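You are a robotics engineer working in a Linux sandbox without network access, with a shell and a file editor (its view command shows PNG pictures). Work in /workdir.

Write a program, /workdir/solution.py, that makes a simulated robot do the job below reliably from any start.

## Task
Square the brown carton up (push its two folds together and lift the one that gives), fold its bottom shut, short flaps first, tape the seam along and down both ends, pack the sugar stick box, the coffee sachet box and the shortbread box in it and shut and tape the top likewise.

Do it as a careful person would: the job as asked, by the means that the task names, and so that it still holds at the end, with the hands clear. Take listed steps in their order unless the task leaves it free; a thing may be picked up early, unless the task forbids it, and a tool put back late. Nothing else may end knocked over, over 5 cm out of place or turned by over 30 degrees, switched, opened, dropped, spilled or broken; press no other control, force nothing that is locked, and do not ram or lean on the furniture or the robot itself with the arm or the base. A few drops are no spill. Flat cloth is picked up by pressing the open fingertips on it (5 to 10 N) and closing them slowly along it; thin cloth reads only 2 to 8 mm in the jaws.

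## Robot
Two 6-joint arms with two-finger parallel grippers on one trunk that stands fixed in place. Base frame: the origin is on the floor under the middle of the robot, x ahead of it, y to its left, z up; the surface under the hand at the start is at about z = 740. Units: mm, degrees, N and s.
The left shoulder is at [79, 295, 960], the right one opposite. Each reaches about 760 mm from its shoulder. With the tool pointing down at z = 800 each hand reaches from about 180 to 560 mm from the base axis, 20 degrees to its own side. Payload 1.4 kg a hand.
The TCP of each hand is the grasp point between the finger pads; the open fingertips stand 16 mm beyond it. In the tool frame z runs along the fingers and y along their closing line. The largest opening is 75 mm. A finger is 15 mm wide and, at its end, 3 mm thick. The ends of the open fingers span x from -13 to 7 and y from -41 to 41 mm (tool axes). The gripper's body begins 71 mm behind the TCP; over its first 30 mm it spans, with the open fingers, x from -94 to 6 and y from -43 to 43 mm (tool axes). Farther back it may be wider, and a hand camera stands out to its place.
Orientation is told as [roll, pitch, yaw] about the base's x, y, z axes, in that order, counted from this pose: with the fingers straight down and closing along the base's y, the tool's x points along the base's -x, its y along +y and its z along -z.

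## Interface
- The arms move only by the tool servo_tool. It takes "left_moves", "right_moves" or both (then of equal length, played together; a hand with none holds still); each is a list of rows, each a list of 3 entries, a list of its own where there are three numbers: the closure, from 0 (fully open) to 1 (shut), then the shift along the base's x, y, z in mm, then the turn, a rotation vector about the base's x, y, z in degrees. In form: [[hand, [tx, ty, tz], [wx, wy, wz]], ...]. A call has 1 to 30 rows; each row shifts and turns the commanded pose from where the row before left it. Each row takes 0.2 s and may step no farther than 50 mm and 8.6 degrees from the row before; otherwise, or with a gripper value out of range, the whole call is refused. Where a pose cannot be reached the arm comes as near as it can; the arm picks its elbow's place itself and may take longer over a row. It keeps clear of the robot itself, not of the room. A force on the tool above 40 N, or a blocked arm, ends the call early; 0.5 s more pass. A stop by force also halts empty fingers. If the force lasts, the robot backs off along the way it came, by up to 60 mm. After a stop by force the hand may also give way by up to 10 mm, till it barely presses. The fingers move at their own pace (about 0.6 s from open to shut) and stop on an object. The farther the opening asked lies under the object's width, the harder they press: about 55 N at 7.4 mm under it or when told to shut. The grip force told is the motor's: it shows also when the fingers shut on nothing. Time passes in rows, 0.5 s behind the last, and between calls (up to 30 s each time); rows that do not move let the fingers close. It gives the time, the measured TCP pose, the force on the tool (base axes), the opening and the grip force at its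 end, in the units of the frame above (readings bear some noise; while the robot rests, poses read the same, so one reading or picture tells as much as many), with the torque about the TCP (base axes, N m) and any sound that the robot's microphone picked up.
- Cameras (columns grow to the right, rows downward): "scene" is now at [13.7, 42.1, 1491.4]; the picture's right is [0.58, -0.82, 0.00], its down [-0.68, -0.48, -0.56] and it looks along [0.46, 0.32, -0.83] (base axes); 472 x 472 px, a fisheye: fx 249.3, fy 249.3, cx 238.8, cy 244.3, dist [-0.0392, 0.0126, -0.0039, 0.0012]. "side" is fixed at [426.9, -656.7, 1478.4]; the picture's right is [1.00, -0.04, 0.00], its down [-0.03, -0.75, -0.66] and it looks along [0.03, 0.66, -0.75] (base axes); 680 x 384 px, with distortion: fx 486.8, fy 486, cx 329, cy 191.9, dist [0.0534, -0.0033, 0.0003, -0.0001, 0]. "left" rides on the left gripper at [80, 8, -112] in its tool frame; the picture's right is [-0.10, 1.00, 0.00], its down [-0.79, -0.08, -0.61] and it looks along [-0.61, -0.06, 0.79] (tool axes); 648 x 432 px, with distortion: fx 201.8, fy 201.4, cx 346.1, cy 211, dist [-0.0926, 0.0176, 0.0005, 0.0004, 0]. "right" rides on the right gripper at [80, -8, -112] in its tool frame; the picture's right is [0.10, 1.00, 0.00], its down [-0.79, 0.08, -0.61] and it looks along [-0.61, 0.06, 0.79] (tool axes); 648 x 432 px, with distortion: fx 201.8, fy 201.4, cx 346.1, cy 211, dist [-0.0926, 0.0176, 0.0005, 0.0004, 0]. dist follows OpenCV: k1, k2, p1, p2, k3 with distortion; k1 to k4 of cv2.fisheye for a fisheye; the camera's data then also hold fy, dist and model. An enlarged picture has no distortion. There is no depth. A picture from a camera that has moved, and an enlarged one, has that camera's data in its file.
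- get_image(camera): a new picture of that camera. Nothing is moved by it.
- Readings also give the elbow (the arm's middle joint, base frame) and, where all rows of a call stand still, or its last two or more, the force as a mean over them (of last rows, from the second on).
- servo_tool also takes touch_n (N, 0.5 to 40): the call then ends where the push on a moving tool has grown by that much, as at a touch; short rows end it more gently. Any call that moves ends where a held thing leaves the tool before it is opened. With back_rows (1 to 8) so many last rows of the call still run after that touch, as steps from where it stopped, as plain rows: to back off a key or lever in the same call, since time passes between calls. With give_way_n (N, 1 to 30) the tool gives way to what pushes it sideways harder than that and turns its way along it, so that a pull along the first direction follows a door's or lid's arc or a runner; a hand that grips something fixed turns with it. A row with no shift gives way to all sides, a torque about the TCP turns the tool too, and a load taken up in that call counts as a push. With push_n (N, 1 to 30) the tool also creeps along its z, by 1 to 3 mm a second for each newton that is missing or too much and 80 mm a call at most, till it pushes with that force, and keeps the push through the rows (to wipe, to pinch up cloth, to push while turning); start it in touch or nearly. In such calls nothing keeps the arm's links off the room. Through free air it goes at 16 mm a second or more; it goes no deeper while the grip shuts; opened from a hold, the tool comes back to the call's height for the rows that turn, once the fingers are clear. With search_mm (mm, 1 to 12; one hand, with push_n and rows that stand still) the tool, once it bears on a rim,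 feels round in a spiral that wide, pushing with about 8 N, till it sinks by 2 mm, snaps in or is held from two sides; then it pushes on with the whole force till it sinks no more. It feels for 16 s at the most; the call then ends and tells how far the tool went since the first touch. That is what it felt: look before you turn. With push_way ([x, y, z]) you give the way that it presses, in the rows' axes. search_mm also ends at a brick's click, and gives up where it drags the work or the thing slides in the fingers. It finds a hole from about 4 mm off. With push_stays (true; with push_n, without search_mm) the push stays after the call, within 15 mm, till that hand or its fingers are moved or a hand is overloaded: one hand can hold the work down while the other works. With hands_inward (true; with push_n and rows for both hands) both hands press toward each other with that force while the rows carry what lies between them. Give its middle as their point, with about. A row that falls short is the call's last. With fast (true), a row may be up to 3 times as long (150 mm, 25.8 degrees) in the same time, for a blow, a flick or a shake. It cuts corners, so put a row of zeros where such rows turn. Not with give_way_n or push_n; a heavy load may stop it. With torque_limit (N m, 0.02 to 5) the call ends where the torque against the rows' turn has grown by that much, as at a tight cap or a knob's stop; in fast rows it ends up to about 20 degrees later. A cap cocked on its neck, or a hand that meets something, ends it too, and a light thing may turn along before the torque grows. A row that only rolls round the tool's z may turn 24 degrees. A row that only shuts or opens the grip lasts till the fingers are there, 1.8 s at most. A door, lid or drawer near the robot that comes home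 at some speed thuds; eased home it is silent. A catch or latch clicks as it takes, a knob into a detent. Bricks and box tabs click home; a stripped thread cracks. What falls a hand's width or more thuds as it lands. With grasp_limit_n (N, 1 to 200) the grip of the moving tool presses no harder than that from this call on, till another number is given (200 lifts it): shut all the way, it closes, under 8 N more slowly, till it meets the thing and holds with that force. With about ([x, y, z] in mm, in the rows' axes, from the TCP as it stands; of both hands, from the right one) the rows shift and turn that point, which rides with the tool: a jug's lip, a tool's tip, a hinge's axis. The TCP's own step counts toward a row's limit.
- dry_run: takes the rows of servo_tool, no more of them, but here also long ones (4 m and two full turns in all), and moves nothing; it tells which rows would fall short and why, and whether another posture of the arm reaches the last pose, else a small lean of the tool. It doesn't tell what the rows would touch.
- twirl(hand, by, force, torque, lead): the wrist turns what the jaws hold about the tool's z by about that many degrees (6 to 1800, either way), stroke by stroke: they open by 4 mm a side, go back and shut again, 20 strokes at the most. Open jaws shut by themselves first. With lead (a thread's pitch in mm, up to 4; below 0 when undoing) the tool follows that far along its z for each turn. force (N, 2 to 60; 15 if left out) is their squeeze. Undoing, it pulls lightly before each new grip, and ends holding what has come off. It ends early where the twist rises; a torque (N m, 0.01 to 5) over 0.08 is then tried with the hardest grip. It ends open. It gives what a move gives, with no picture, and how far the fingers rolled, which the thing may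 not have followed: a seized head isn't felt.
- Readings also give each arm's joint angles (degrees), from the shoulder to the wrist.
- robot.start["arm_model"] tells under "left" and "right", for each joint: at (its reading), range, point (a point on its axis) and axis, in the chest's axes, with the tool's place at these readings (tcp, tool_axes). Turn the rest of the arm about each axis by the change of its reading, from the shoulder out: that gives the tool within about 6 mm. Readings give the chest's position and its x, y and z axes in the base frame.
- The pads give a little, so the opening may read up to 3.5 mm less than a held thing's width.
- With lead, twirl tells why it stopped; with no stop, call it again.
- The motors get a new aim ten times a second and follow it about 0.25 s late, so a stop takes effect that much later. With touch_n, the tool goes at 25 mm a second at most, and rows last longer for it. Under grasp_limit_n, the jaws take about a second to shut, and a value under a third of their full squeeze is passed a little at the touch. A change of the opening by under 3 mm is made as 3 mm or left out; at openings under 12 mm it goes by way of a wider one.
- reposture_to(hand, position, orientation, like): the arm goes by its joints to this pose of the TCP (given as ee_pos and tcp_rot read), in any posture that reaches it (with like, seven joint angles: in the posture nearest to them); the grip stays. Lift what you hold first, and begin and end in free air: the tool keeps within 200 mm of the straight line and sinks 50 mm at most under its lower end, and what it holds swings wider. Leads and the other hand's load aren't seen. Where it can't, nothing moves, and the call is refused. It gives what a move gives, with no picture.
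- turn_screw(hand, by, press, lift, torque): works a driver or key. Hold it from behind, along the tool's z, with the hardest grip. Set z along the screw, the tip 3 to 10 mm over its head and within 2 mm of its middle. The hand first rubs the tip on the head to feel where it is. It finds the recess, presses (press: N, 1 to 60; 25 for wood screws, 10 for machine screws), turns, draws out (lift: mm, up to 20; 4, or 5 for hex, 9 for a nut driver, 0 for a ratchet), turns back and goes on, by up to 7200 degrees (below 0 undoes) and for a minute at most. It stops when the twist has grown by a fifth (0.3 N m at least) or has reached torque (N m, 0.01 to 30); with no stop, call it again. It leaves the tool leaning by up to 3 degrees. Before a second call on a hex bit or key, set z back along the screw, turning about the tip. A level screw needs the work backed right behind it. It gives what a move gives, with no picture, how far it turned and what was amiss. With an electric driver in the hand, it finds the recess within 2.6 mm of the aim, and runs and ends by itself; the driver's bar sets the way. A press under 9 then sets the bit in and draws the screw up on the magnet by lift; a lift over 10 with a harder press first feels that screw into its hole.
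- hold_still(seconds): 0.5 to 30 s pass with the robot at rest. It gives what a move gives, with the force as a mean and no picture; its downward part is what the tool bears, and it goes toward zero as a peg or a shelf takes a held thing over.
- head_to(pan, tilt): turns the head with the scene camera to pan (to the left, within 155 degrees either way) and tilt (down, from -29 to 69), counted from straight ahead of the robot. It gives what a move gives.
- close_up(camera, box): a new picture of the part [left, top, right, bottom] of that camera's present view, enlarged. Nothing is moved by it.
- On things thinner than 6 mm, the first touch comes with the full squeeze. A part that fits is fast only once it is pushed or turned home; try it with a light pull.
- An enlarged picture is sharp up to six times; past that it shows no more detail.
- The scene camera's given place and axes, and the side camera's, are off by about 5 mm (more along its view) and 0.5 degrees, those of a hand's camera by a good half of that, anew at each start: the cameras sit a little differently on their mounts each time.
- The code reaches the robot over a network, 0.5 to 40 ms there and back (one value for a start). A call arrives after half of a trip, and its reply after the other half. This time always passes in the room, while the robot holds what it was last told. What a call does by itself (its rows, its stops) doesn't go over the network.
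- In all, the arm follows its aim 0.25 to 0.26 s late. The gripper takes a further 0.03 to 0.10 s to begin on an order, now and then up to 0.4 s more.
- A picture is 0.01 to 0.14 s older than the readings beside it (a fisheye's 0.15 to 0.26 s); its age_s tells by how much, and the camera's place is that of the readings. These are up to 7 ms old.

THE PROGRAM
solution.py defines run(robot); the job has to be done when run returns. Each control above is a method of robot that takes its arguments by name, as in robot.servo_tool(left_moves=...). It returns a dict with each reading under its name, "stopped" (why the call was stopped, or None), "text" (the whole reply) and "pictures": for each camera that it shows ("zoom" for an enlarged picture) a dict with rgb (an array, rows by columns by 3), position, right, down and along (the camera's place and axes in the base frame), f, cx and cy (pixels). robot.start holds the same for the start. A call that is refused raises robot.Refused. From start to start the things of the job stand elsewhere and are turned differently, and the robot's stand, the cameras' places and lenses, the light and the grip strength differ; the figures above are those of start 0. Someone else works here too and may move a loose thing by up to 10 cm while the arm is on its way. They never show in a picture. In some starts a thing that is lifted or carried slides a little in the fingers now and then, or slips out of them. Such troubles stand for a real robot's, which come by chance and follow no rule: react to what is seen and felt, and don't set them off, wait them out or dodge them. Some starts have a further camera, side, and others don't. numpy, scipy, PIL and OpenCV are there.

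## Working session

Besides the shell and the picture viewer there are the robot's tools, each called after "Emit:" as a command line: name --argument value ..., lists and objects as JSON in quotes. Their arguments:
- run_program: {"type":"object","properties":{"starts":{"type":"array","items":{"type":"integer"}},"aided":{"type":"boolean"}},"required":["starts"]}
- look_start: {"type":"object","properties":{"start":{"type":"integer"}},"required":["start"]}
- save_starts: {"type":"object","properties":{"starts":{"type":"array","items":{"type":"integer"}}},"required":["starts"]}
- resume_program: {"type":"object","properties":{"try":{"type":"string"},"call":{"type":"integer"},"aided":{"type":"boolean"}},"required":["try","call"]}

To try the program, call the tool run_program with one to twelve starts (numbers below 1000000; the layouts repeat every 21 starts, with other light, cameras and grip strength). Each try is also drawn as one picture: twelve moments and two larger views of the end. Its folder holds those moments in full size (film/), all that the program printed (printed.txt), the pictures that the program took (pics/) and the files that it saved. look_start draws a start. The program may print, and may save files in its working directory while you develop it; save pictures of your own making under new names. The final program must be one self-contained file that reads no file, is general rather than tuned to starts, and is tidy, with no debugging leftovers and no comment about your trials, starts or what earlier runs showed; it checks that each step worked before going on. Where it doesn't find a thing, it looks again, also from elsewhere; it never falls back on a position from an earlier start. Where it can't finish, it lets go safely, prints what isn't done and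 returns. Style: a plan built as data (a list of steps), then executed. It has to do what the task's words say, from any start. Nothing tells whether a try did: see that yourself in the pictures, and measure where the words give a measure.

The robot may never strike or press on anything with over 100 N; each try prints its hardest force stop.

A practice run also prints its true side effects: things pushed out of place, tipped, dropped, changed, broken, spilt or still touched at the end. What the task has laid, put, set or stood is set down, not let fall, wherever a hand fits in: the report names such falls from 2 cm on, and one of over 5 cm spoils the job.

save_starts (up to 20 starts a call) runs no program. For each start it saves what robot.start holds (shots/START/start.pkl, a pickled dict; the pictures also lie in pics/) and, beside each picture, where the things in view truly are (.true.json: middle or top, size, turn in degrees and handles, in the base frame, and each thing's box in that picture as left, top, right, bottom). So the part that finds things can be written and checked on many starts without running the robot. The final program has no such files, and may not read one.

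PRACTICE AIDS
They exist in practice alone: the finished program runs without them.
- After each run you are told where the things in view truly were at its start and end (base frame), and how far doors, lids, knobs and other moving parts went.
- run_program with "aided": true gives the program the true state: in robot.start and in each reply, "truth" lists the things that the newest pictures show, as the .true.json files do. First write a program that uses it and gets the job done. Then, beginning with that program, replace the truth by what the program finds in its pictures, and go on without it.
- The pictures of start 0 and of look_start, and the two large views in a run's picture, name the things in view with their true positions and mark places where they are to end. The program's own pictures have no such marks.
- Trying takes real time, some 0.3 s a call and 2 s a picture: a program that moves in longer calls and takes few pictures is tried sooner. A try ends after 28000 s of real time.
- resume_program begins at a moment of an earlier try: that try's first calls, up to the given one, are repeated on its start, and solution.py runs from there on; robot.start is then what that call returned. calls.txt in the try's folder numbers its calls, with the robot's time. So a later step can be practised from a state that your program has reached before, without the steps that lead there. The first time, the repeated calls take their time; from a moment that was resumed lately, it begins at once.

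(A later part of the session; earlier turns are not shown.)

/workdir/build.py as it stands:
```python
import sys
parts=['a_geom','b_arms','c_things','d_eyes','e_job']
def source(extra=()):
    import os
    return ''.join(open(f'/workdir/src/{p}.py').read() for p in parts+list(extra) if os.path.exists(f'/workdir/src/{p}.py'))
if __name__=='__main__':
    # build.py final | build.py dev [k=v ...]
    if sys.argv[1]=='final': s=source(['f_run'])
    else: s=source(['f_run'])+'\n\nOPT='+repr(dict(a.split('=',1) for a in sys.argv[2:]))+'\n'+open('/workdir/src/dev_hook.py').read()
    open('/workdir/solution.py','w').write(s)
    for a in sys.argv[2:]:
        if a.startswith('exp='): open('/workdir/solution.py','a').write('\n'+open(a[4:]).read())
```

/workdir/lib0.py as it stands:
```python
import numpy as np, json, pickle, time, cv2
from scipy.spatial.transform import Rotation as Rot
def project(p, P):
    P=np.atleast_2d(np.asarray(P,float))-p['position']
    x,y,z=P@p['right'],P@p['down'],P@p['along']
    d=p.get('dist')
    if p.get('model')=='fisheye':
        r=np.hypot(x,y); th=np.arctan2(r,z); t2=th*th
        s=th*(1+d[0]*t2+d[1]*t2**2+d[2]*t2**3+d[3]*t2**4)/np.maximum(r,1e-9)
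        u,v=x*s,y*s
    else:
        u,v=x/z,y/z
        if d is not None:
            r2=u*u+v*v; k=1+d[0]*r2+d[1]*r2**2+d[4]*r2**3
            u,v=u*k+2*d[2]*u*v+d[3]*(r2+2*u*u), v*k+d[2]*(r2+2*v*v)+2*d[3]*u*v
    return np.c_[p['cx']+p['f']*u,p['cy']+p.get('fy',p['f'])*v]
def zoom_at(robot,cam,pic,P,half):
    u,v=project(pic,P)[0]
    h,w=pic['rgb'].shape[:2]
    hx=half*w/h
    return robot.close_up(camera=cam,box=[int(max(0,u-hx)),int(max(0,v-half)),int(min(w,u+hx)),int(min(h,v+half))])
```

```bash
cd /workdir; cat src/dev_hook.py; cat pr.sh; python3 build.py dev v=tape_seam look=1
```

```text
# ======== development only
import sys,pickle,warnings,types,traceback
warnings.simplefilter('ignore'); np.set_printoptions(precision=1,suppress=True,linewidth=200)
sys.path.insert(0,'/workdir')
from lib0 import project as _project
EDGE=dict(enumerate([(250,735),(260,520),(200,600),(245,530),(295,440),(330,530),(240,600),(210,620),(340,470),(205,500),(265,550),(225,520),(300,520),(205,600),(340,540),(270,500),(270,500),(200,520),(230,600),(215,600),(270,460)]))
import builtins
LOG=open('log.txt','w')
def print(*a,**k): builtins.print(*a,file=LOG,flush=True)
D=types.SimpleNamespace(n=0,T={},job=None,looks=[],states={},start=None,fails=[])
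def note(reply):
    for t in reply.get('truth',[]): D.T[t['name'].replace('brown carton ','')]=dict(t,n=D.n)
def true_carton(guess=None):
    T=D.T; g=lambda k:np.array(T[k]['centre'],float)
    if not all(k in T for k in ('back wall','brown carton','back top flap','back bottom flap')): return None
    C=(g('back wall')+g('brown carton'))/2
    d=g('back wall')-g('brown carton'); t=np.array(T['back wall']['axis'],float); corner=180-T['back wall']['now']
    if 'back top flap' in T and 'back bottom flap' in T: t=unit(np.array(T['back top flap']['pivot'])-T['back bottom flap']['pivot'])
    a=np.array(T['back top flap']['axis'],float) if 'back top flap' in T else a
    a=unit(a)*np.sign(a@toward(-65)); yaw=heading(a); floored=guess.floored if guess else False
    end='top' if floored else 'bottom'; t=unit(g('back '+end+' flap') if 0 else np.array(T['back '+end+' flap']['pivot'])-g('back wall'))
    tip=np.degrees(np.arctan2(-t@np.cross(Z,a),t[2])); n=np.cross(t,a)
    if (g('back wall')-g('brown carton'))@n<0: d=-d
    if abs(corner-90)>1.5 and (d@a>0)!=(corner<90): corner=180-corner
    flaps={}
    for k in SIDES:
        f=T.get(f'{k} {end} flap')
        if f and (k=='front' or k+' wall' in T):
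            v=g(k+' wall' if k!='front' else 'brown carton')-C
            if k in('left','right'): side='right' if v@a>0 else 'left'
            else: side='back' if v@n>0 else 'front'
            flaps[side]=f['now']
    c=Carton(C[0],C[1],yaw,tip,corner,floored,dict(dict.fromkeys(SIDES,0.),**flaps)); c.z=C[2]; c.roll=np.degrees(np.arcsin(a[2])); return c
def cstr(c):
    if c is None: return '?'
    return f"({c.x:.0f},{c.y:.0f}) yaw {c.yaw:.0f}"+(f" tip {c.tip:.0f}" if abs(c.tip)>1.5 else '')+(f" roll {c.roll:.0f}" if abs(getattr(c,'roll',0))>1.5 else '')+(f" dz {c.z-c.centre[2]:.0f}" if abs(getattr(c,'z',c.centre[2])-c.centre[2])>3 else '')+(f" al {c.corner:.0f}" if abs(c.corner-90)>2.5 else '')+' '+' '.join(f'{k[0]}{v:.0f}' for k,v in c.flaps.items() if abs(v)>1.5)
def true_box(name,size):
    t=D.T[name]; return on_table(*t['centre'][:2],t['yaw'],size)
def record(kind,pic,guess):
    b=D.job.body; D.looks.append(dict(kind=kind,n=D.n,pic={k:v for k,v in pic.items() if k!='rgb'},png=cv2.imencode('.png',pic['rgb'])[1],truth={k:v for k,v in D.T.items() if v['n']==D.n},guess=plain(guess),reading={k:v for k,v in b.reading.items() if k not in('pictures','truth','text')},load=[a.load for a in b.arms],step=D.step))
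def plain(x):
    if isinstance(x,dict): return {k:plain(v) for k,v in x.items()}
    if isinstance(x,list): return [plain(v) for v in x]
    if isinstance(x,tuple): return tuple(plain(v) for v in x)
    if hasattr(x,'__dataclass_fields__'): return ('__',type(x).__name__,{k:plain(getattr(x,k)) for k in x.__dataclass_fields__})
    return x
def unplain(x):
    if isinstance(x,dict): return {k:unplain(v) for k,v in x.items()}
    if isinstance(x,list): return [unplain(v) for v in x]
    if isinstance(x,tuple) and len(x)==3 and isinstance(x[0],str) and x[0]=='__': return globals()[x[1]](**unplain(x[2]))
    if isinstance(x,tuple): return tuple(unplain(v) for v in x)
    return x
#EYES
def fresh(k): return D.T.get(k,{}).get('n',-9)>=D.n-1
_look=Eyes.look
def look(s,points):
    v=_look(s,points); f=sys._getframe(1); kind=f.f_code.co_name; L=f.f_locals
    record(kind,D.last['pictures']['zoom'],[L.get(k) for k in ('point','axes','height')] if kind=='roller' else L.get('guess',L.get('guesses',L.get('carton')))); D.looks[-1].update(mount=s.mount,wood=s.wood,anywhere=L.get('anywhere')); return v
Eyes.look=look
def spy(name,report):
    f=getattr(Eyes,name)
    def g(s,*a):
        r=f(s,*a); D.looks[-1]['result']=plain(r)
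        try: t='NOT SEEN' if r is None and name!='calibrate' else report(s,r,*a)
        except Exception as e: t=f'? {e!r}'
        if t: print('   see',D.n,name,t)
        return r
    setattr(Eyes,name,g)
def rep_carton(s,c,g,any):
    t=true_carton(g); moved=g and (np.hypot(c.x-g.x,c.y-g.y)>40 or c.tip!=g.tip)
    if t is None or not fresh('back wall'): return f'moved {cstr(g)} -> {cstr(c)}' if moved else ''
    e=np.array([c.x-t.x,c.y-t.y,c.yaw-t.yaw,c.corner-t.corner])
    if moved or (abs(e)>[6,6,3,8]).any() or abs(c.tip-t.tip)>20: return f'{"moved "+cstr(g)+" -> " if moved else ""}{cstr(c)} TRUE {cstr(t)}'
def berr(b,k,per): return np.r_[b.centre[:2]-D.T[k]['centre'][:2],wrapped(heading(b.axes[:,0])-D.T[k]['yaw'],per)]
def rep_goods(s,G,g,any):
    return ' '.join(f'{k[:3]} {berr(b,k,180)}' for k,b in G.items() if fresh(k) and abs(berr(b,k,180)).max()>6)+' '.join(f' {k[:3]} moved {(b.centre-g[k].centre)[:2]}' for k,b in G.items() if g[k] and np.linalg.norm(b.centre-g[k].centre)>25)
def rep_gun(s,b,g,any):
    k='red tape gun'; return (f'err {berr(b,k,360)}' if fresh(k) and abs(berr(b,k,360)).max()>6 else '')+(f' moved {(b.centre-g.centre)[:2]}' if g and np.linalg.norm(b.centre-g.centre)>30 else '')
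def rep_roller(s,r,hand,point,axes,h):
    A=D.job.carton.axes; out=f'seen-read {(r[0]-point)@A} turn {turn_between(axes,r[1])@A}'
    if fresh('red tape gun'): P,G=true_gun(axes); out+=f' err {(r[0]-P)@A}'
    return out
spy('carton',rep_carton); spy('goods',rep_goods); spy('gun',rep_gun); spy('roller',rep_roller); spy('calibrate',lambda s,r:f'{s.mount[:3]} {s.mount[3:].round(2).tolist()}')
spy('room',lambda s,r:f'{r.front} {r.left} {[(f.centre[:2],f.size[1]) for f in r.fixtures]}')
def true_gun(axes):
    t=D.T['red tape gun']; c=np.array(t['centre'],float); d=unit(c-np.array(t['handles'][0]))
    from scipy.optimize import least_squares
    def res(w):
        G=turned(w)@axes; v=G[:,1] if abs(G[2,1])<abs(G[2,0]) else G[:,0]
        return np.r_[(G@unit([94,18,0])-d)*57,np.degrees(np.arccos(G[2,2]))-t['tilt'],w*[.05,.05,.5]]
    G=turned(least_squares(res,np.zeros(3)).x)@axes; return c+G@GUN_ROLLER,G
def roller_str(job):
    b=job.body; m=b.measured(b.right); spot,hold=job.gun_in_hand; c=true_carton(job.carton); out=f" rol{((m.p+m.R@spot-c.on_top())@c.axes).round()}"
    if 'look' in OPT:
        job.eyes.look(m.p+m.R@spot+lattice(2)*250); P,G=true_gun(m.R@hold.T); out+=f" true{((P-c.on_top())@c.axes).round()} turn{(turn_between(m.R@hold.T,G)@c.axes).round()}"
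    if OPT.get('look')=='2' and (m.p+m.R@spot-c.on_top())@c.a>30:
        if not hasattr(D,'side'): D.side=b.call('get_image',camera='side')['pictures']['side']
        u,v=_project(D.side,c.on_top(110))[0]; b.call('close_up',camera='side',box=[int(u-57),int(v-40),int(u+57),int(v+40)])
    return out
_call=Body.call
def call(s,name,**k):
    D.n+=1; r=D.last=_call(s,name,**k); note(r); return r
Body.call=call
_play=Body.play
def play(s,*a):
    r=_play(s,*a)
    if r[0]: print('  stop',D.n,r[0][:110])
    return r
Body.play=play
_move=Body.move
def move(s,paths,**k):
    f=sys._getframe(1); names=[]
    while f:
        if f.f_code.co_name not in('go','move','travel','run','<module>') and f.f_code.co_filename==move.__code__.co_filename: names.append(f'{f.f_code.co_name}:{f.f_lineno}')
        f=f.f_back
    s.sounds0=len(s.sounds)
    try: _move(s,paths,**k)
    except Trouble as e: print('  !!',D.n,names[:2],str(e)[:60]); raise
    if any(n.split(':')[0] in OPT.get('v','').split(',') for n in names) and 'park' not in str(names):
        print('  ',D.n,names[0].split(':')[0][:9],cstr(true_carton(D.job.carton)),*[f'e{a.side[0]}{(s.measured(a).p-a.pose.p).round()}' for a in paths],s.sounds[s.sounds0:].replace('heard:',''),roller_str(D.job) if 'tape_seam' in str(names) and s.right in paths else '',tip_str(D.job,list(paths)[0]) if 'push_flap' in names[0] else '')
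Body.move=move
def tip_str(job,arm):
    c=true_carton(job.carton); side='front' if 'long' in D.step else 'back' if 'hold' in D.step else arm.side; f=c.flap(side); m=job.body.measured(arm); P=m.p+m.R@TIP-f.hinge; an=c.flaps[side]
    return f"tip r{P@f.along(an):.0f} h{P@f.outward(an):.0f} n{P@c.n:.0f}"
def post_mortem(job):
    b=job.body; P=job.carton.centre if job.carton else [450,-100,800]
    for cam,h in (('scene',90),('side',150)):
        try:
            u,v=_project(b.call('get_image',camera=cam)['pictures'][cam],P)[0]; b.call('close_up',camera=cam,box=[int(max(u-h,0)),int(max(v-h*.8,0)),int(u+h),int(min(v+h*.8,384))])
        except Exception as e: print('no',cam)
real_run=run
def run(robot):
    try: run1(robot)
    finally:
        try: robot.close_up(camera='scene',box=[226,440,246,460])
        except Exception: pass
        pickle.dump(D.looks,open('looks.pkl','wb')); LOG.close(); L=open('log.txt').read().split('\n')
        builtins.print(len(D.fails),'troubles |',*[l[:50] for l in L if l][-1:],'| stops',sum(l.startswith('  stop') for l in L))
def run1(robot):
    note(robot.start); job=D.job=Job(robot); first=0; D.n=0; D.step=''
    if 'resume' in OPT:
        import glob,re
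        tr,n=[(d.split('/')[-2],n) for d in glob.glob(f'/workdir/runs/{OPT["resume"]}*/calls.txt') for n,t in re.findall(r'^(\d+) ([\d.]+) s',open(d).read(),re.M) if abs(float(t)-robot.start['time_s'])<.16 and int(n) in pickle.load(open(d.replace('calls.txt','states.pkl'),'rb'))][0]; print('resumed',tr,n)
        S=pickle.load(open(f'/workdir/runs/{tr}/states.pkl','rb')); D.states={k:v for k,v in S.items() if k<=int(n)}; st=unplain(S[int(n)]); D.n=int(n); first=st['next']; D.T=dict(st['T'],**D.T)
        job.__dict__.update(st['job']); job.eyes.__dict__.update(st['eyes'])
        for a,x in zip(job.body.arms,st['arms']): a.__dict__.update(x)
    class Stop(Exception): pass
    count=[0]
    def wrap(st,i):
        act=st.action
        def f(job):
            D.step=name=st.name
            if i>=int(OPT.get('upto',99)) or count[0]>=int(OPT.get('steps',999)): raise Stop
            count[0]+=1
            try: act(job)
            except Trouble as trouble:
                print(f'FAILED {name}: {trouble} |',D.n,cstr(true_carton(job.carton))); D.fails.append(name); post_mortem(job)
                if OPT.get('retry')=='0': raise Stop
                raise
            c=true_carton(job.carton); extra=''
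            if name.startswith('pack') and c: t=D.T[name[9:]]; extra=f"{(np.array(t['centre'])-c.centre)@c.axes} yaw {wrapped(t['yaw']-c.yaw,180):.0f} tilt {t['tilt']}"
            print(f'{i} #{D.n} t={job.body.reading["time_s"]:.0f} {name}:',cstr(c),extra,job.body.sounds.replace('heard:','').replace(', ',' ').replace('rip','r').replace(' r','r') if 'tape_seam' not in OPT.get('v','') else ''); job.body.sounds=''
            D.states[D.n]=plain(dict(next=i+1,T=dict(D.T),job={k:v for k,v in job.__dict__.items() if k not in('body','left','right','go','move','eyes')},eyes={k:v for k,v in job.eyes.__dict__.items() if k!='body'},arms=[dict(a.__dict__) for a in job.body.arms]))
            pickle.dump(D.states,open('states.pkl','wb'))
        st.action=f
    for i,st in enumerate(PLAN): wrap(st,i)
    del PLAN[:first]; globals()['Job']=type('J',(),{'__new__':lambda c,r:job})
    try: real_run(robot)
    except Stop: pass
    except Exception: traceback.print_exc(file=LOG)
    if 'steps' in OPT: post_mortem(job)
#!/bin/bash
# pr.sh [prefix] : log of the newest run(s)
for d in $(ls -d runs/${1:-$(ls runs | tail -1)}*); do echo "== $d"; cut -c1-190 $d/log.txt | sed 's/  */ /g;s/\. / /g;s/\.\]/]/g;s/\[ /[/g'; done
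```

Emit:
run_program --starts '[0,1,2,3]' --aided true

```text
start 0: the program ran to its end; ended at 1011 s after 496 calls; force stops 0; side effects: none; picture: runs/114_start0/film.png
truly, at the start (base frame, mm): brown carton middle [418.0, -45.0, 742.0], turned -94.0 degrees; sugar stick box middle [376.0, 278.0, 758.0], turned -68.0 degrees; brown carton inside top [373.0, -42.0, 828.0], turned -94.0 degrees; coffee sachet box middle [395.0, 153.0, 760.0], turned -14.0 degrees; shortbread box middle [524.0, 367.0, 757.0], turned -8.0 degrees; brown carton left bottom flap middle [330.0, -4.0, 749.0], turned to 0.0 degrees (shut 90.0, open 0.0); brown carton front bottom flap middle [324.0, -39.0, 742.0], turned to 0.0 degrees (shut 90.0, open 0.0); brown carton left wall middle [420.0, -10.0, 749.0], turned to 2.0 degrees (shut 90.0, open 0.0); brown carton back bottom flap middle [313.0, -208.0, 752.0], turned to 0.0 degrees (shut 90.0, open 0.0); brown carton right bottom flap middle [315.0, -244.0, 745.0], turned to -0.0 degrees (shut 90.0, open 0.0); brown carton back wall middle [407.0, -214.0, 752.0], turned to 178.0 degrees (shut 90.0, open 0.0); brown carton left top flap middle [510.0, -15.0, 749.0], turned to 0.0 degrees (shut 90.0, open 0.0); brown carton right wall middle [405.0, -249.0, 745.0], turned to 2.0 degrees (shut 90.0, open 0.0); brown carton front top flap middle [511.0, -51.0, 742.0], turned to 0.0 degrees (shut 90.0, open 0.0); brown carton back top flap middle [500.0, -220.0, 752.0], turned to 0.0 degrees (shut 90.0, open 0.0); brown carton right top flap middle [494.0, -255.0, 745.0], turned to -0.0 degrees (shut 90.0, open 0.0)
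truly, at the end (base frame, mm): brown carton middle [493.0, -7.0, 792.0], turned -35.0 degrees; sugar stick box middle [496.0, -63.0, 765.0], turned -35.0 degrees; brown carton inside top [443.0, -78.0, 748.0], turned -35.0 degrees; coffee sachet box middle [455.0, -118.0, 767.0], turned -35.0 degrees; shortbread box middle [459.0, -114.0, 804.0], turned -34.0 degrees; brown carton back wall middle [398.0, -153.0, 792.0], turned to 92.1 degrees (shut 90.0, open 0.0); red tape gun middle [608.0, -426.0, 769.0], turned 5.0 degrees
truly, parts that move: brown carton left bottom flap turns from 90 (shut) to 0 (open) degrees: 0 at the start, 0 to 153.8 on the way, 89.7 at the end; brown carton front bottom flap turns from 90 (shut) to 0 (open) degrees: 0 at the start, -3.3 to 90.4 on the way, 90 at the end; brown carton left wall turns from 90 (shut) to 0 (open) degrees: 2 at the start, 2 to 135 on the way, 87.9 at the end; brown carton back bottom flap turns from 90 (shut) to 0 (open) degrees: 0 at the start, -3.6 to 90.3 on the way, 90 at the end; brown carton right bottom flap turns from 90 (shut) to 0 (open) degrees: -0 at the start, -0 to 98.7 on the way, 89.7 at the end; brown carton back wall turns from 90 (shut) to 0 (open) degrees: 178 at the start, 45 to 178 on the way, 92.1 at the end; brown carton left top flap turns from 90 (shut) to 0 (open) degrees: 0 at the start, 0 to 155.5 on the way, 94.8 at the end; brown carton right wall turns from 90 (shut) to 0 (open) degrees: 2 at the start, 2 to 135 on the way, 87.9 at the end
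0 troubles | The carton is packed and taped. | stops 0

start 1: the program ran to its end; ended at 442 s after 222 calls; force stops 1, the hardest at 40 N; side effects: none; picture: runs/114_start1/film.png
truly, at the start (base frame, mm): brown carton middle [471.0, -60.0, 742.0], turned -88.0 degrees; sugar stick box middle [330.0, 179.0, 758.0], turned 31.0 degrees; brown carton inside top [427.0, -62.0, 828.0], turned -88.0 degrees; coffee sachet box middle [462.0, 197.0, 760.0], turned -97.0 degrees; shortbread box middle [582.0, 190.0, 757.0], turned 12.0 degrees; brown carton left bottom flap middle [380.0, -29.0, 749.0], turned to 0.0 degrees (shut 90.0, open 0.0); brown carton front bottom flap middle [377.0, -64.0, 742.0], turned to 0.0 degrees (shut 90.0, open 0.0); brown carton back bottom flap middle [384.0, -234.0, 752.0], turned to 0.0 degrees (shut 90.0, open 0.0); brown carton left wall middle [470.0, -25.0, 749.0], turned to 2.0 degrees (shut 90.0, open 0.0); brown carton right bottom flap middle [390.0, -269.0, 745.0], turned to -0.0 degrees (shut 90.0, open 0.0); brown carton back wall middle [478.0, -230.0, 752.0], turned to 178.0 degrees (shut 90.0, open 0.0); brown carton left top flap middle [559.0, -21.0, 749.0], turned to 0.0 degrees (shut 90.0, open 0.0); brown carton right wall middle [480.0, -265.0, 745.0], turned to 2.0 degrees (shut 90.0, open 0.0); brown carton front top flap middle [565.0, -56.0, 742.0], turned to 0.0 degrees (shut 90.0, open 0.0); brown carton back top flap middle [572.0, -226.0, 752.0], turned to 0.0 degrees (shut 90.0, open 0.0); brown carton right top flap middle [570.0, -261.0, 745.0], turned to -0.0 degrees (shut 90.0, open 0.0)
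truly, at the end (base frame, mm): brown carton middle [435.0, -45.0, 864.0], turned 86.0 degrees; sugar stick box middle [330.0, 179.0, 758.0], turned 31.0 degrees; brown carton inside top [396.0, 44.0, 864.0], turned 86.0 degrees; coffee sachet box middle [462.0, 197.0, 760.0], turned -97.0 degrees; shortbread box middle [582.0, 190.0, 757.0], turned 12.0 degrees; red tape gun middle [504.0, -351.0, 769.0], turned 76.0 degrees
truly, parts that move: brown carton left bottom flap turns from 90 (shut) to 0 (open) degrees: 0 at the start, 0 to 150.7 on the way, 89.6 at the end; brown carton front bottom flap turns from 90 (shut) to 0 (open) degrees: 0 at the start, -1.9 to 90.3 on the way, 52.1 at the end; brown carton back bottom flap turns from 90 (shut) to 0 (open) degrees: 0 at the start, -1.2 to 90.3 on the way, 90 at the end; brown carton left wall turns from 90 (shut) to 0 (open) degrees: 2 at the start, 2 to 135 on the way, 89.9 at the end; brown carton right bottom flap turns from 90 (shut) to 0 (open) degrees: -0 at the start, -0 to 93.8 on the way, 87.4 at the end; brown carton back wall turns from 90 (shut) to 0 (open) degrees: 178 at the start, 45 to 178 on the way, 90.1 at the end; brown carton left top flap turns from 90 (shut) to 0 (open) degrees: 0 at the start, 0 to 1.2 on the way, 1.1 at the end; brown carton right wall turns from 90 (shut) to 0 (open) degrees: 2 at the start, 2 to 135 on the way, 89.9 at the end
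5 troubles | Not done: hold the bottom shut, take the tape gun  | stops 2

start 2: the program ran to its end; ended at 1007 s after 489 calls; force stops 0; side effects: none; picture: runs/114_start2/film.png
truly, at the start (base frame, mm): brown carton middle [339.0, -45.0, 742.0], turned -90.0 degrees; sugar stick box middle [318.0, 294.0, 758.0], turned 85.0 degrees; brown carton inside top [294.0, -45.0, 828.0], turned -90.0 degrees; coffee sachet box middle [410.0, 192.0, 760.0], turned -80.0 degrees; shortbread box middle [564.0, 231.0, 757.0], turned -20.0 degrees; brown carton left bottom flap middle [249.0, -9.0, 749.0], turned to 0.0 degrees (shut 90.0, open 0.0); brown carton front bottom flap middle [245.0, -44.0, 742.0], turned to 0.0 degrees (shut 90.0, open 0.0); brown carton left wall middle [339.0, -10.0, 749.0], turned to 2.0 degrees (shut 90.0, open 0.0); brown carton back bottom flap middle [244.0, -214.0, 752.0], turned to 0.0 degrees (shut 90.0, open 0.0); brown carton back wall middle [338.0, -215.0, 752.0], turned to 178.0 degrees (shut 90.0, open 0.0); brown carton left top flap middle [429.0, -10.0, 749.0], turned to 0.0 degrees (shut 90.0, open 0.0); brown carton front top flap middle [433.0, -45.0, 742.0], turned to 0.0 degrees (shut 90.0, open 0.0); brown carton right bottom flap middle [248.0, -249.0, 745.0], turned to -0.0 degrees (shut 90.0, open 0.0); brown carton right wall middle [338.0, -250.0, 745.0], turned to 2.0 degrees (shut 90.0, open 0.0); brown carton back top flap middle [432.0, -215.0, 752.0], turned to 0.0 degrees (shut 90.0, open 0.0); brown carton right top flap middle [428.0, -250.0, 745.0], turned to -0.0 degrees (shut 90.0, open 0.0)
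truly, at the end (base frame, mm): brown carton middle [493.0, -9.0, 792.0], turned -36.0 degrees; sugar stick box middle [500.0, -71.0, 765.0], turned -40.0 degrees; brown carton inside top [442.0, -79.0, 748.0], turned -36.0 degrees; coffee sachet box middle [449.0, -116.0, 766.0], turned -36.0 degrees; shortbread box middle [455.0, -117.0, 804.0], turned -37.0 degrees; red tape gun middle [427.0, -502.0, 769.0], turned 28.0 degrees; brown carton back wall middle [395.0, -152.0, 792.0], turned to 92.0 degrees (shut 90.0, open 0.0)
truly, parts that move: brown carton left bottom flap turns from 90 (shut) to 0 (open) degrees: 0 at the start, 0 to 149.9 on the way, 89.7 at the end; brown carton front bottom flap turns from 90 (shut) to 0 (open) degrees: 0 at the start, -5 to 90.3 on the way, 90 at the end; brown carton left wall turns from 90 (shut) to 0 (open) degrees: 2 at the start, 2 to 135 on the way, 88 at the end; brown carton back bottom flap turns from 90 (shut) to 0 (open) degrees: 0 at the start, -4.9 to 90.3 on the way, 90 at the end; brown carton back wall turns from 90 (shut) to 0 (open) degrees: 178 at the start, 45 to 178 on the way, 92 at the end; brown carton left top flap turns from 90 (shut) to 0 (open) degrees: 0 at the start, 0 to 153.1 on the way, 93.2 at the end; brown carton front top flap turns from 90 (shut) to 0 (open) degrees: 0 at the start, -2.7 to 90.3 on the way, 90.2 at the end; brown carton right bottom flap turns from 90 (shut) to 0 (open) degrees: -0 at the start, -1.8 to 91.5 on the way, 89.7 at the end
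0 troubles | The carton is packed and taped. | stops 0

start 3: the program ran to its end; ended at 689 s after 331 calls; force stops 0; side effects: none; picture: runs/114_start3/film.png
truly, at the start (base frame, mm): brown carton middle [495.0, -15.0, 742.0], turned -90.0 degrees; sugar stick box middle [438.0, 166.0, 758.0], turned 31.0 degrees; brown carton inside top [450.0, -15.0, 828.0], turned -90.0 degrees; coffee sachet box middle [497.0, 315.0, 760.0], turned 73.0 degrees; shortbread box middle [648.0, 229.0, 757.0], turned 134.0 degrees; brown carton back bottom flap middle [401.0, -185.0, 752.0], turned to 0.0 degrees (shut 90.0, open 0.0); brown carton front bottom flap middle [401.0, -15.0, 742.0], turned to 0.0 degrees (shut 90.0, open 0.0); brown carton left bottom flap middle [405.0, 20.0, 749.0], turned to 0.0 degrees (shut 90.0, open 0.0); brown carton right bottom flap middle [405.0, -220.0, 745.0], turned to -0.0 degrees (shut 90.0, open 0.0); brown carton back wall middle [495.0, -185.0, 752.0], turned to 178.0 degrees (shut 90.0, open 0.0); brown carton left wall middle [495.0, 20.0, 749.0], turned to 2.0 degrees (shut 90.0, open 0.0); brown carton right wall middle [495.0, -220.0, 745.0], turned to 2.0 degrees (shut 90.0, open 0.0); brown carton back top flap middle [589.0, -185.0, 752.0], turned to 0.0 degrees (shut 90.0, open 0.0); brown carton front top flap middle [589.0, -15.0, 742.0], turned to 0.0 degrees (shut 90.0, open 0.0); brown carton left top flap middle [585.0, 20.0, 749.0], turned to 0.0 degrees (shut 90.0, open 0.0); brown carton right top flap middle [585.0, -220.0, 745.0], turned to -0.0 degrees (shut 90.0, open 0.0)
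truly, at the end (base frame, mm): brown carton middle [413.0, -208.0, 915.0], turned -49.0 degrees; sugar stick box middle [436.0, 178.0, 758.0], turned -1.0 degrees; brown carton inside top [446.0, -179.0, 829.0], turned -49.0 degrees; coffee sachet box middle [497.0, 315.0, 760.0], turned 73.0 degrees; shortbread box middle [586.0, 229.0, 757.0], turned -135.0 degrees; brown carton front top flap middle [342.0, -270.0, 916.0], turned to -0.4 degrees (shut 90.0, open 0.0); brown carton right top flap middle [427.0, -361.0, 829.0], turned to 0.9 degrees (shut 90.0, open 0.0); red tape gun middle [465.0, -430.0, 769.0], turned 53.0 degrees; brown carton back top flap middle [346.0, -275.0, 743.0], turned to 1.1 degrees (shut 90.0, open 0.0); brown carton right wall middle [495.0, -302.0, 828.0], turned to 87.7 degrees (shut 90.0, open 0.0); brown carton left top flap middle [267.0, -178.0, 828.0], turned to -0.0 degrees (shut 90.0, open 0.0); brown carton right bottom flap middle [502.0, -239.0, 827.0], turned to 89.8 degrees (shut 90.0, open 0.0); brown carton front bottom flap middle [451.0, -175.0, 872.0], turned to 90.1 degrees (shut 90.0, open 0.0); brown carton back wall middle [417.0, -213.0, 742.0], turned to 92.3 degrees (shut 90.0, open 0.0)
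truly, parts that move: brown carton back bottom flap turns from 90 (shut) to 0 (open) degrees: 0 at the start, -2.3 to 90.3 on the way, 90 at the end; brown carton front bottom flap turns from 90 (shut) to 0 (open) degrees: 0 at the start, -3.4 to 90.3 on the way, 90.1 at the end; brown carton left bottom flap turns from 90 (shut) to 0 (open) degrees: 0 at the start, 0 to 145.1 on the way, 89.8 at the end; brown carton right bottom flap turns from 90 (shut) to 0 (open) degrees: -0 at the start, -0 to 90 on the way, 89.8 at the end; brown carton back wall turns from 90 (shut) to 0 (open) degrees: 178 at the start, 45 to 178 on the way, 92.3 at the end; brown carton left wall turns from 90 (shut) to 0 (open) degrees: 2 at the start, 2 to 135 on the way, 87.7 at the end; brown carton right wall turns from 90 (shut) to 0 (open) degrees: 2 at the start, 2 to 135 on the way, 87.7 at the end; brown carton back top flap turns from 90 (shut) to 0 (open) degrees: 0 at the start, -0.3 to 5.8 on the way, 1.1 at the end
4 troubles | Not done: stand the carton upright, pack the sugar | stops 8
```

```bash
cd /workdir; ./pr.sh 114_start0; ./pr.sh 114_start1
```

```text
== runs/114_start0
 see 7 calibrate [-1.1 -2.3 3.8] [0.02, -0.28, 0.23]
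 see 8 room 240.0 602.0 [(array([800., -85]), np.float64(450.0))]
0 #11 t=12 look round: (412,-130) yaw -93 tip 90 al 2 
1 #12 t=12 set the goods ready: (412,-130) yaw -93 tip 90 al 2 
2 #21 t=33 slide the carton into place: (426,-187) yaw -81 tip 90 al 2 
3 #43 t=111 square the carton up: (404,-52) yaw -81 tip 90 al 94 
4 #55 t=147 stand the carton bottom up: (454,-79) yaw -42 al 83 
5 #65 t=164 lay the tape gun ready: (454,-79) yaw -42 al 83 
6 #96 t=233 fold the left bottom flap: (444,-66) yaw -40 l94 r20 
7 #120 t=296 fold the right bottom flap: (458,-66) yaw -40 l94 r83 f34 
8 #141 t=337 fold the long bottom flaps: (438,-84) yaw -37 l94 r90 f90 b39 
 tips 9.1 10.0
9 #157 t=359 hold the bottom shut: (436,-86) yaw -37 l94 r90 f90 b89 
 see 171 roller seen-read [-6 18.1 9.2] turn [3.5 0.6 3.6] err [-1.7 0 0.4]
10 #172 t=395 take the tape gun to the bottom: (437,-87) yaw -37 l94 r90 f90 b89 
 173 draw (437,-87) yaw -37 l94 r90 f90 b89 er[-3 -1 -7] rol[144 7 -67] true[146 -2 -70] turn[0 -1 -0] 
 175 draw (437,-87) yaw -37 l94 r90 f90 b89 er[-3 -1 3] rol[151 10 -55] true[153 1 -58] turn[0 -1 0] 
 177 draw (437,-87) yaw -37 l94 r90 f90 b89 er[-3 -1 1] rol[149 9 -61] true[151 -0 -64] turn[-0 -1 -0] 
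 179 draw (437,-87) yaw -37 l94 r90 f90 b89 er[-2 -1 -6] rol[145 10 -60] true[147 0 -63] turn[-0 -1 -0] 
 181 draw (437,-87) yaw -37 l94 r90 f90 b89 er[-1 -1 -4] rol[146 11 -53] true[148 1 -57] turn[-0 -1 -0] 
 183 draw (437,-87) yaw -37 l94 r90 f90 b89 er[-2 3 -4] rip rol[129 13 -48] true[135 3 -53] turn[-0 -2 -0] 
 185 draw (437,-87) yaw -37 l94 r90 f90 b89 er[2 3 -9] rol[129 12 -36] true[135 2 -41] turn[-0 -2 -0] 
 187 draw (437,-87) yaw -37 l94 r90 f90 b89 er[0 4 -0] rip rol[128 11 -4] true[134 1 -7] turn[0 -2 0] 
 189 tape_seam (437,-87) yaw -37 l94 r90 f90 b89 er[-19 19 -1] rip rol[84 5 37] true[85 -3 35] turn[-0 -1 -0] 
 191 draw (437,-87) yaw -37 l94 r90 f90 b89 er[-3 -1 -8] rol[92 -9 16] true[96 -13 14] turn[0 -2 -1] 
 193 draw (437,-87) yaw -37 l94 r90 f90 b89 er[-5 -0 -6] rol[95 -1 24] true[99 -5 23] turn[0 -2 -0] 
 195 draw (437,-87) yaw -37 l94 r90 f90 b90 er[-3 0 -8] rol[98 2 10] true[101 0 11] turn[1 -2 -0] 
 197 draw (437,-88) yaw -37 l94 r90 f90 b90 er[-5 3 -6] rol[102 4 10] true[105 2 10] turn[1 -2 -0] 
 199 draw (436,-88) yaw -37 l94 r90 f90 b90 er[3 -2 -7] rip rol[79 3 10] true[84 -1 10] turn[1 -2 -1] 
 201 draw (436,-88) yaw -37 l94 r90 f90 b90 er[2 -2 -6] rip, rip rol[39 1 10] true[45 -0 10] turn[1 -2 -1] 
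 203 tape_seam (437,-86) yaw -37 l94 r90 f90 b90 el[-3 2 3] 
 205 draw (437,-86) yaw -37 l94 r90 f90 b90 er[2 -1 -6] rip, rip, rip, rip rol[-43 -3 10] true[-38 -3 10] turn[1 -2 -1] 
 207 draw (437,-86) yaw -37 l94 r90 f90 b90 er[1 -4 -7] rip, rip, rip rol[-106 -11 11] true[-101 -10 10] turn[1 -3 -0] 
 209 draw (437,-86) yaw -37 l94 r90 f90 b90 er[0 -4 -8] rip rol[-123 -7 11] true[-118 -5 9] turn[1 -3 0] 
 211 draw (437,-86) yaw -37 l94 r90 f90 b90 er[0 -3 -4] rol[-158 -3 23] true[-154 0 22] turn[2 -3 -0] 
 213 draw (437,-86) yaw -37 l94 r90 f90 b90 er[1 0 -3] rol[-158 -4 21] true[-154 -1 20] turn[1 -3 -0] 
 215 draw (437,-86) yaw -37 l94 r90 f90 b90 er[0 1 -3] rol[-158 -7 19] true[-154 -3 17] turn[2 -3 -0] 
 217 draw (437,-86) yaw -37 l94 r90 f90 b90 er[1 0 2] rol[-155 -8 -9] true[-152 -5 -11] turn[2 -3 -1] 
 219 draw (437,-86) yaw -37 l94 r90 f90 b90 er[0 0 1] rol[-156 -9 -13] true[-152 -4 -14] turn[2 -3 0] 
 221 draw (437,-86) yaw -37 l94 r90 f90 b90 er[1 -3 -2] rip rol[-137 -13 -14] true[-137 -9 -15] turn[2 -2 0] 
 223 draw (437,-86) yaw -37 l94 r90 f90 b90 er[0 -0 5] rip rol[-137 -4 -30] true[-136 0 -30] turn[2 -2 -0] 
 225 draw (437,-86) yaw -37 l94 r90 f90 b90 er[0 2 4] rip rol[-138 -6 -52] true[-137 -3 -53] turn[2 -2 0] 
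 227 tape_seam (438,-86) yaw -37 l94 r90 f90 b90 er[-1 2 -1] snap rol[-140 -4 -57] true[-140 -4 -61] turn[1 -2 -0] 
 229 draw (438,-86) yaw -37 l94 r90 f90 b90 er[1 -2 -4] rol[-166 -9 -59] true[-164 -9 -65] turn[1 -2 -0] 
 231 tape_seam (438,-86) yaw -37 l94 r90 f90 b90 el[-1 -1 -1] 
11 #232 t=466 tape the bottom: (438,-86) yaw -37 l94 r90 f90 b90 
12 #237 t=487 lay the tape gun beside the bottom: (438,-86) yaw -37 l94 r90 f90 b90 
 tint [49 49 50 50 49 49 49 49 47 47 48 48 47 47 46 48 48 48 48 49 49 51 52 46 37 35 35 33]
13 #239 t=487 see that the bottom is taped: (438,-86) yaw -37 l94 r90 f90 b90 
 see 251 carton moved (448,-95) yaw -45 l86 r86 f90 b90 -> (464,-80) yaw -48 tip 90 
14 #251 t=523 lay the carton down: (466,-80) yaw -48 tip 90 
15 #263 t=555 stand the carton upright: (441,-66) yaw -42 
16 #280 t=598 pack the sugar stick box: (446,-60) yaw -42 [33.6 41.9 -27.8] yaw 0 tilt 3 
17 #297 t=639 pack the coffee sachet box: (447,-60) yaw -42 [33 -26.1 -25.8] yaw 0 tilt 3 
18 #312 t=678 pack the shortbread box: (447,-60) yaw -42 [35.4 -21.2 11.2] yaw 0 tilt 3 
19 #313 t=678 lay the tape gun ready: (447,-60) yaw -42 
20 #343 t=743 fold the left top flap: (454,-65) yaw -43 l95 r21 
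21 #367 t=805 fold the right top flap: (458,-66) yaw -40 l95 r88 f36 
22 #386 t=845 fold the long top flaps: (445,-80) yaw -35 l95 r90 f90 b38 
 tips 8.9 10.2
23 #402 t=867 hold the top shut: (445,-80) yaw -35 l95 r90 f90 b89 
 see 415 roller seen-read [-4.1 17.6 4.5] turn [2.9 1.1 3.6] err [1 -1.1 0.1]
24 #416 t=901 take the tape gun to the top: (446,-80) yaw -35 l95 r90 f90 b90 
 417 draw (446,-80) yaw -35 l95 r90 f90 b90 er[-3 -1 -7] rol[141 3 -67] true[142 -6 -70] turn[0 -2 -0] 
 419 draw (446,-80) yaw -35 l95 r90 f90 b90 er[-4 -1 2] rol[148 8 -55] true[150 -1 -56] turn[1 -2 0] 
 421 draw (446,-80) yaw -35 l95 r90 f90 b90 er[-4 -1 5] rol[147 7 -58] true[150 -1 -61] turn[1 -2 0] 
 423 draw (446,-80) yaw -35 l95 r90 f90 b90 er[-3 -2 5] rol[147 7 -61] true[150 -1 -63] turn[1 -2 0] 
 425 draw (446,-80) yaw -35 l95 r90 f90 b90 er[-3 0 -8] rol[139 7 -66] true[141 -1 -69] turn[0 -2 -0] 
 427 draw (446,-80) yaw -35 l95 r90 f90 b90 er[-3 0 -6] rol[143 9 -55] true[143 1 -57] turn[0 -2 -0] 
 429 draw (446,-80) yaw -35 l95 r90 f90 b90 er[-4 2 -2] rip rol[131 10 -45] true[136 0 -50] turn[-0 -3 -0] 
 431 draw (446,-80) yaw -35 l95 r90 f90 b90 er[-2 3 -9] rol[130 10 -37] true[134 0 -41] turn[0 -2 0] 
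 433 draw (446,-80) yaw -35 l95 r90 f90 b90 er[-2 4 -9] rip, rip rol[130 8 -13] true[136 -1 -19] turn[0 -3 0] 
 435 tape_seam (446,-80) yaw -35 l95 r90 f90 b90 er[-22 17 -10] rip rol[84 2 37] true[87 -6 33] turn[0 -3 0] 
 437 draw (446,-80) yaw -35 l95 r90 f90 b90 er[-6 -1 -8] rol[94 -12 23] true[95 -15 20] turn[1 -2 -0] 
 439 draw (446,-80) yaw -35 l95 r90 f90 b90 er[-8 -1 -5] rol[98 -4 26] true[101 -6 25] turn[1 -2 -1] 
 441 draw (446,-80) yaw -35 l95 r90 f90 b90 er[-6 -0 -8] rol[100 1 10] true[105 -1 11] turn[1 -3 -0] 
 443 draw (446,-80) yaw -35 l95 r90 f90 b90 er[-8 3 -6] rol[104 2 10] true[107 2 11] turn[2 -3 -1] 
 445 draw (446,-80) yaw -35 l95 r90 f90 b90 er[1 -3 -7] rip rol[83 -3 10] true[89 -4 11] turn[1 -3 -0] 
 447 draw (446,-80) yaw -35 l95 r90 f90 b90 er[-0 -4 -6] rip, rip rol[42 -4 10] true[48 -5 11] turn[1 -3 -1] 
 449 tape_seam (446,-80) yaw -35 l95 r90 f90 b90 el[-3 1 3] 
 451 draw (446,-80) yaw -35 l95 r90 f90 b90 er[-2 -5 -5] rip, rip, rip, rip rol[-42 -8 9] true[-37 -7 9] turn[1 -3 -1] 
 453 draw (446,-80) yaw -35 l95 r90 f90 b90 er[-2 -6 -8] rip, rip, rip rol[-103 -11 9] true[-95 -9 10] turn[2 -4 -1] 
 455 draw (446,-80) yaw -35 l95 r90 f90 b90 er[-2 -8 -8] rip rol[-120 -11 9] true[-112 -8 9] turn[2 -3 -0] 
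 457 draw (446,-80) yaw -35 l95 r90 f90 b90 er[-3 -4 -4] rol[-159 -4 22] true[-154 0 19] turn[2 -3 0] 
 459 draw (446,-80) yaw -35 l95 r90 f90 b90 er[-3 -1 -4] rol[-157 -7 19] true[-152 -2 16] turn[2 -3 0] 
 461 draw (446,-80) yaw -35 l95 r90 f90 b90 er[-3 -2 -5] rol[-154 -10 18] true[-151 -5 15] turn[2 -3 0] 
 463 draw (446,-80) yaw -35 l95 r90 f90 b90 er[-4 -1 -2] rol[-156 -9 -12] true[-150 -3 -14] turn[2 -3 0] 
 465 draw (446,-80) yaw -35 l95 r90 f90 b90 er[-4 -0 -2] rol[-154 -10 -14] true[-148 -4 -14] turn[2 -3 0] 
 467 draw (446,-80) yaw -35 l95 r90 f90 b90 er[-4 -2 -4] rip rol[-138 -12 -15] true[-137 -5 -17] turn[3 -2 0] 
 469 draw (446,-80) yaw -35 l95 r90 f90 b90 er[-5 -0 1] rip rol[-139 -7 -29] true[-137 -2 -30] turn[2 -3 0] 
 471 draw (446,-80) yaw -35 l95 r90 f90 b90 er[-5 -0 2] rip rol[-140 -8 -53] true[-135 -0 -52] turn[3 -3 1] 
 473 tape_seam (446,-80) yaw -35 l95 r90 f90 b90 er[-6 -1 -2] snap, rip, snap rol[-140 -7 -54] true[-138 -5 -58] turn[1 -3 0] 
 475 draw (446,-80) yaw -35 l95 r90 f90 b90 er[-4 -5 -4] rol[-166 -12 -57] true[-160 -11 -62] turn[1 -3 0] 
 477 tape_seam (446,-80) yaw -35 l95 r90 f90 b90 el[3 -3 -1] 
25 #478 t=974 tape the top: (446,-80) yaw -35 l95 r90 f90 b90 
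26 #483 t=994 lay the tape gun beside the top: (446,-80) yaw -35 l95 r90 f90 b90 
 tint [49 48 49 49 49 49 49 49 49 48 47 46 46 47 48 47 49 47 49 50 49 49 50 33 32 31 31 29]
27 #485 t=994 see that the top is taped: (446,-80) yaw -35 l95 r90 f90 b90 
 see 486 gun err [-2.6 6.2 0.9]
28 #495 t=1011 put the tape gun back: (446,-80) yaw -35 l95 r90 f90 b90 
The carton is packed and taped.
== runs/114_start1
 see 7 calibrate [-1.9 1.2 7.7] [-0.42, -0.18, -0.15]
 see 8 room 240.0 602.0 [(array([780., -115]), np.float64(450.0))]
0 #11 t=12 look round: (474,-145) yaw -88 tip 90 al 2 
1 #12 t=12 set the goods ready: (474,-145) yaw -88 tip 90 al 2 
2 #21 t=32 slide the carton into place: (460,-194) yaw -77 tip 90 al 2 
3 #43 t=108 square the carton up: (430,-68) yaw -77 tip 90 al 94 
4 #55 t=144 stand the carton bottom up: (442,-82) yaw -43 al 87 
5 #65 t=160 lay the tape gun ready: (442,-82) yaw -43 al 87 
6 #96 t=229 fold the left bottom flap: (438,-78) yaw -41 l102 r21 
7 #120 t=293 fold the right bottom flap: (441,-85) yaw -42 l92 r82 f34 
8 #141 t=335 fold the long bottom flaps: (440,-82) yaw -35 l92 r90 f90 b37 
 tips -1.9 -1.0
9 #154 t=355 hold the bottom shut: (438,-85) yaw -35 l92 r90 f90 b90 
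 stop 161 stopped in row 5 (right hand): the held thing left the tool; the commanded pose is now the measured one
 !! 162 ['lift_gun:1551', 'f:1853'] stopped in row 5 (right hand): the held thing left the tool;
FAILED take the tape gun to the bottom: stopped in row 5 (right hand): the held thing left the tool; the commanded pose is now the measured one | 162 (446,-91) yaw -35 l92 r90 f90 b90
Could not take the tape gun to the bottom: stopped in row 5 (right hand): the held thing left the tool; the commanded pose is now the measured one.
 see 171 gun err [-0.8 7.5 -0.5]
5 #171 t=385 lay the tape gun ready: (410,-42) yaw 0 dz 13 l90 f90 
 see 172 carton moved (437,-81) yaw -35 l86 r86 f90 b90 -> (532,-59) yaw -38 tip 90 
FAILED hold the bottom shut: the left hand cannot reach [378 -106 917] | 181 (448,15) yaw -27 tip -6 roll -89 dz 63 
Could not hold the bottom shut: the left hand cannot reach [378 -106 917].
 see 190 carton moved (532,-59) yaw -38 tip 90 f90 b37 -> (521,41) yaw -12 tip 90 f90 b37
 stop 191 stopped in row 24 (right hand): the force on the tool passed its limit at 40 N (the readings are from after th
 !! 195 ['push_flap:1078', 'press_front_flap:1482'] the right hand cannot reach [559 -79 797]
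FAILED hold the bottom shut: the right hand cannot reach [559 -79 797] | 195 (439,42) yaw 0 dz 71 
Could not hold the bottom shut: the right hand cannot reach [559 -79 797].
 see 204 carton moved (521,41) yaw -12 tip 90 f90 b37 -> (507,83) yaw -3 tip 90 f90 b37
FAILED hold the bottom shut: the right hand cannot reach [563 -79 730] | 204 (440,42) yaw 0 dz 71 
Could not hold the bottom shut: the right hand cannot reach [563 -79 730].
FAILED hold the bottom shut: the right hand cannot reach [565 -79 730] | 213 (440,42) yaw 0 dz 71 
Could not hold the bottom shut: the right hand cannot reach [565 -79 730].
Not done: hold the bottom shut, take the tape gun to the bottom, tape the bottom, lay the tape gun beside the bottom, see that the bottom is taped, lay the carton down, stand the carton upri
```

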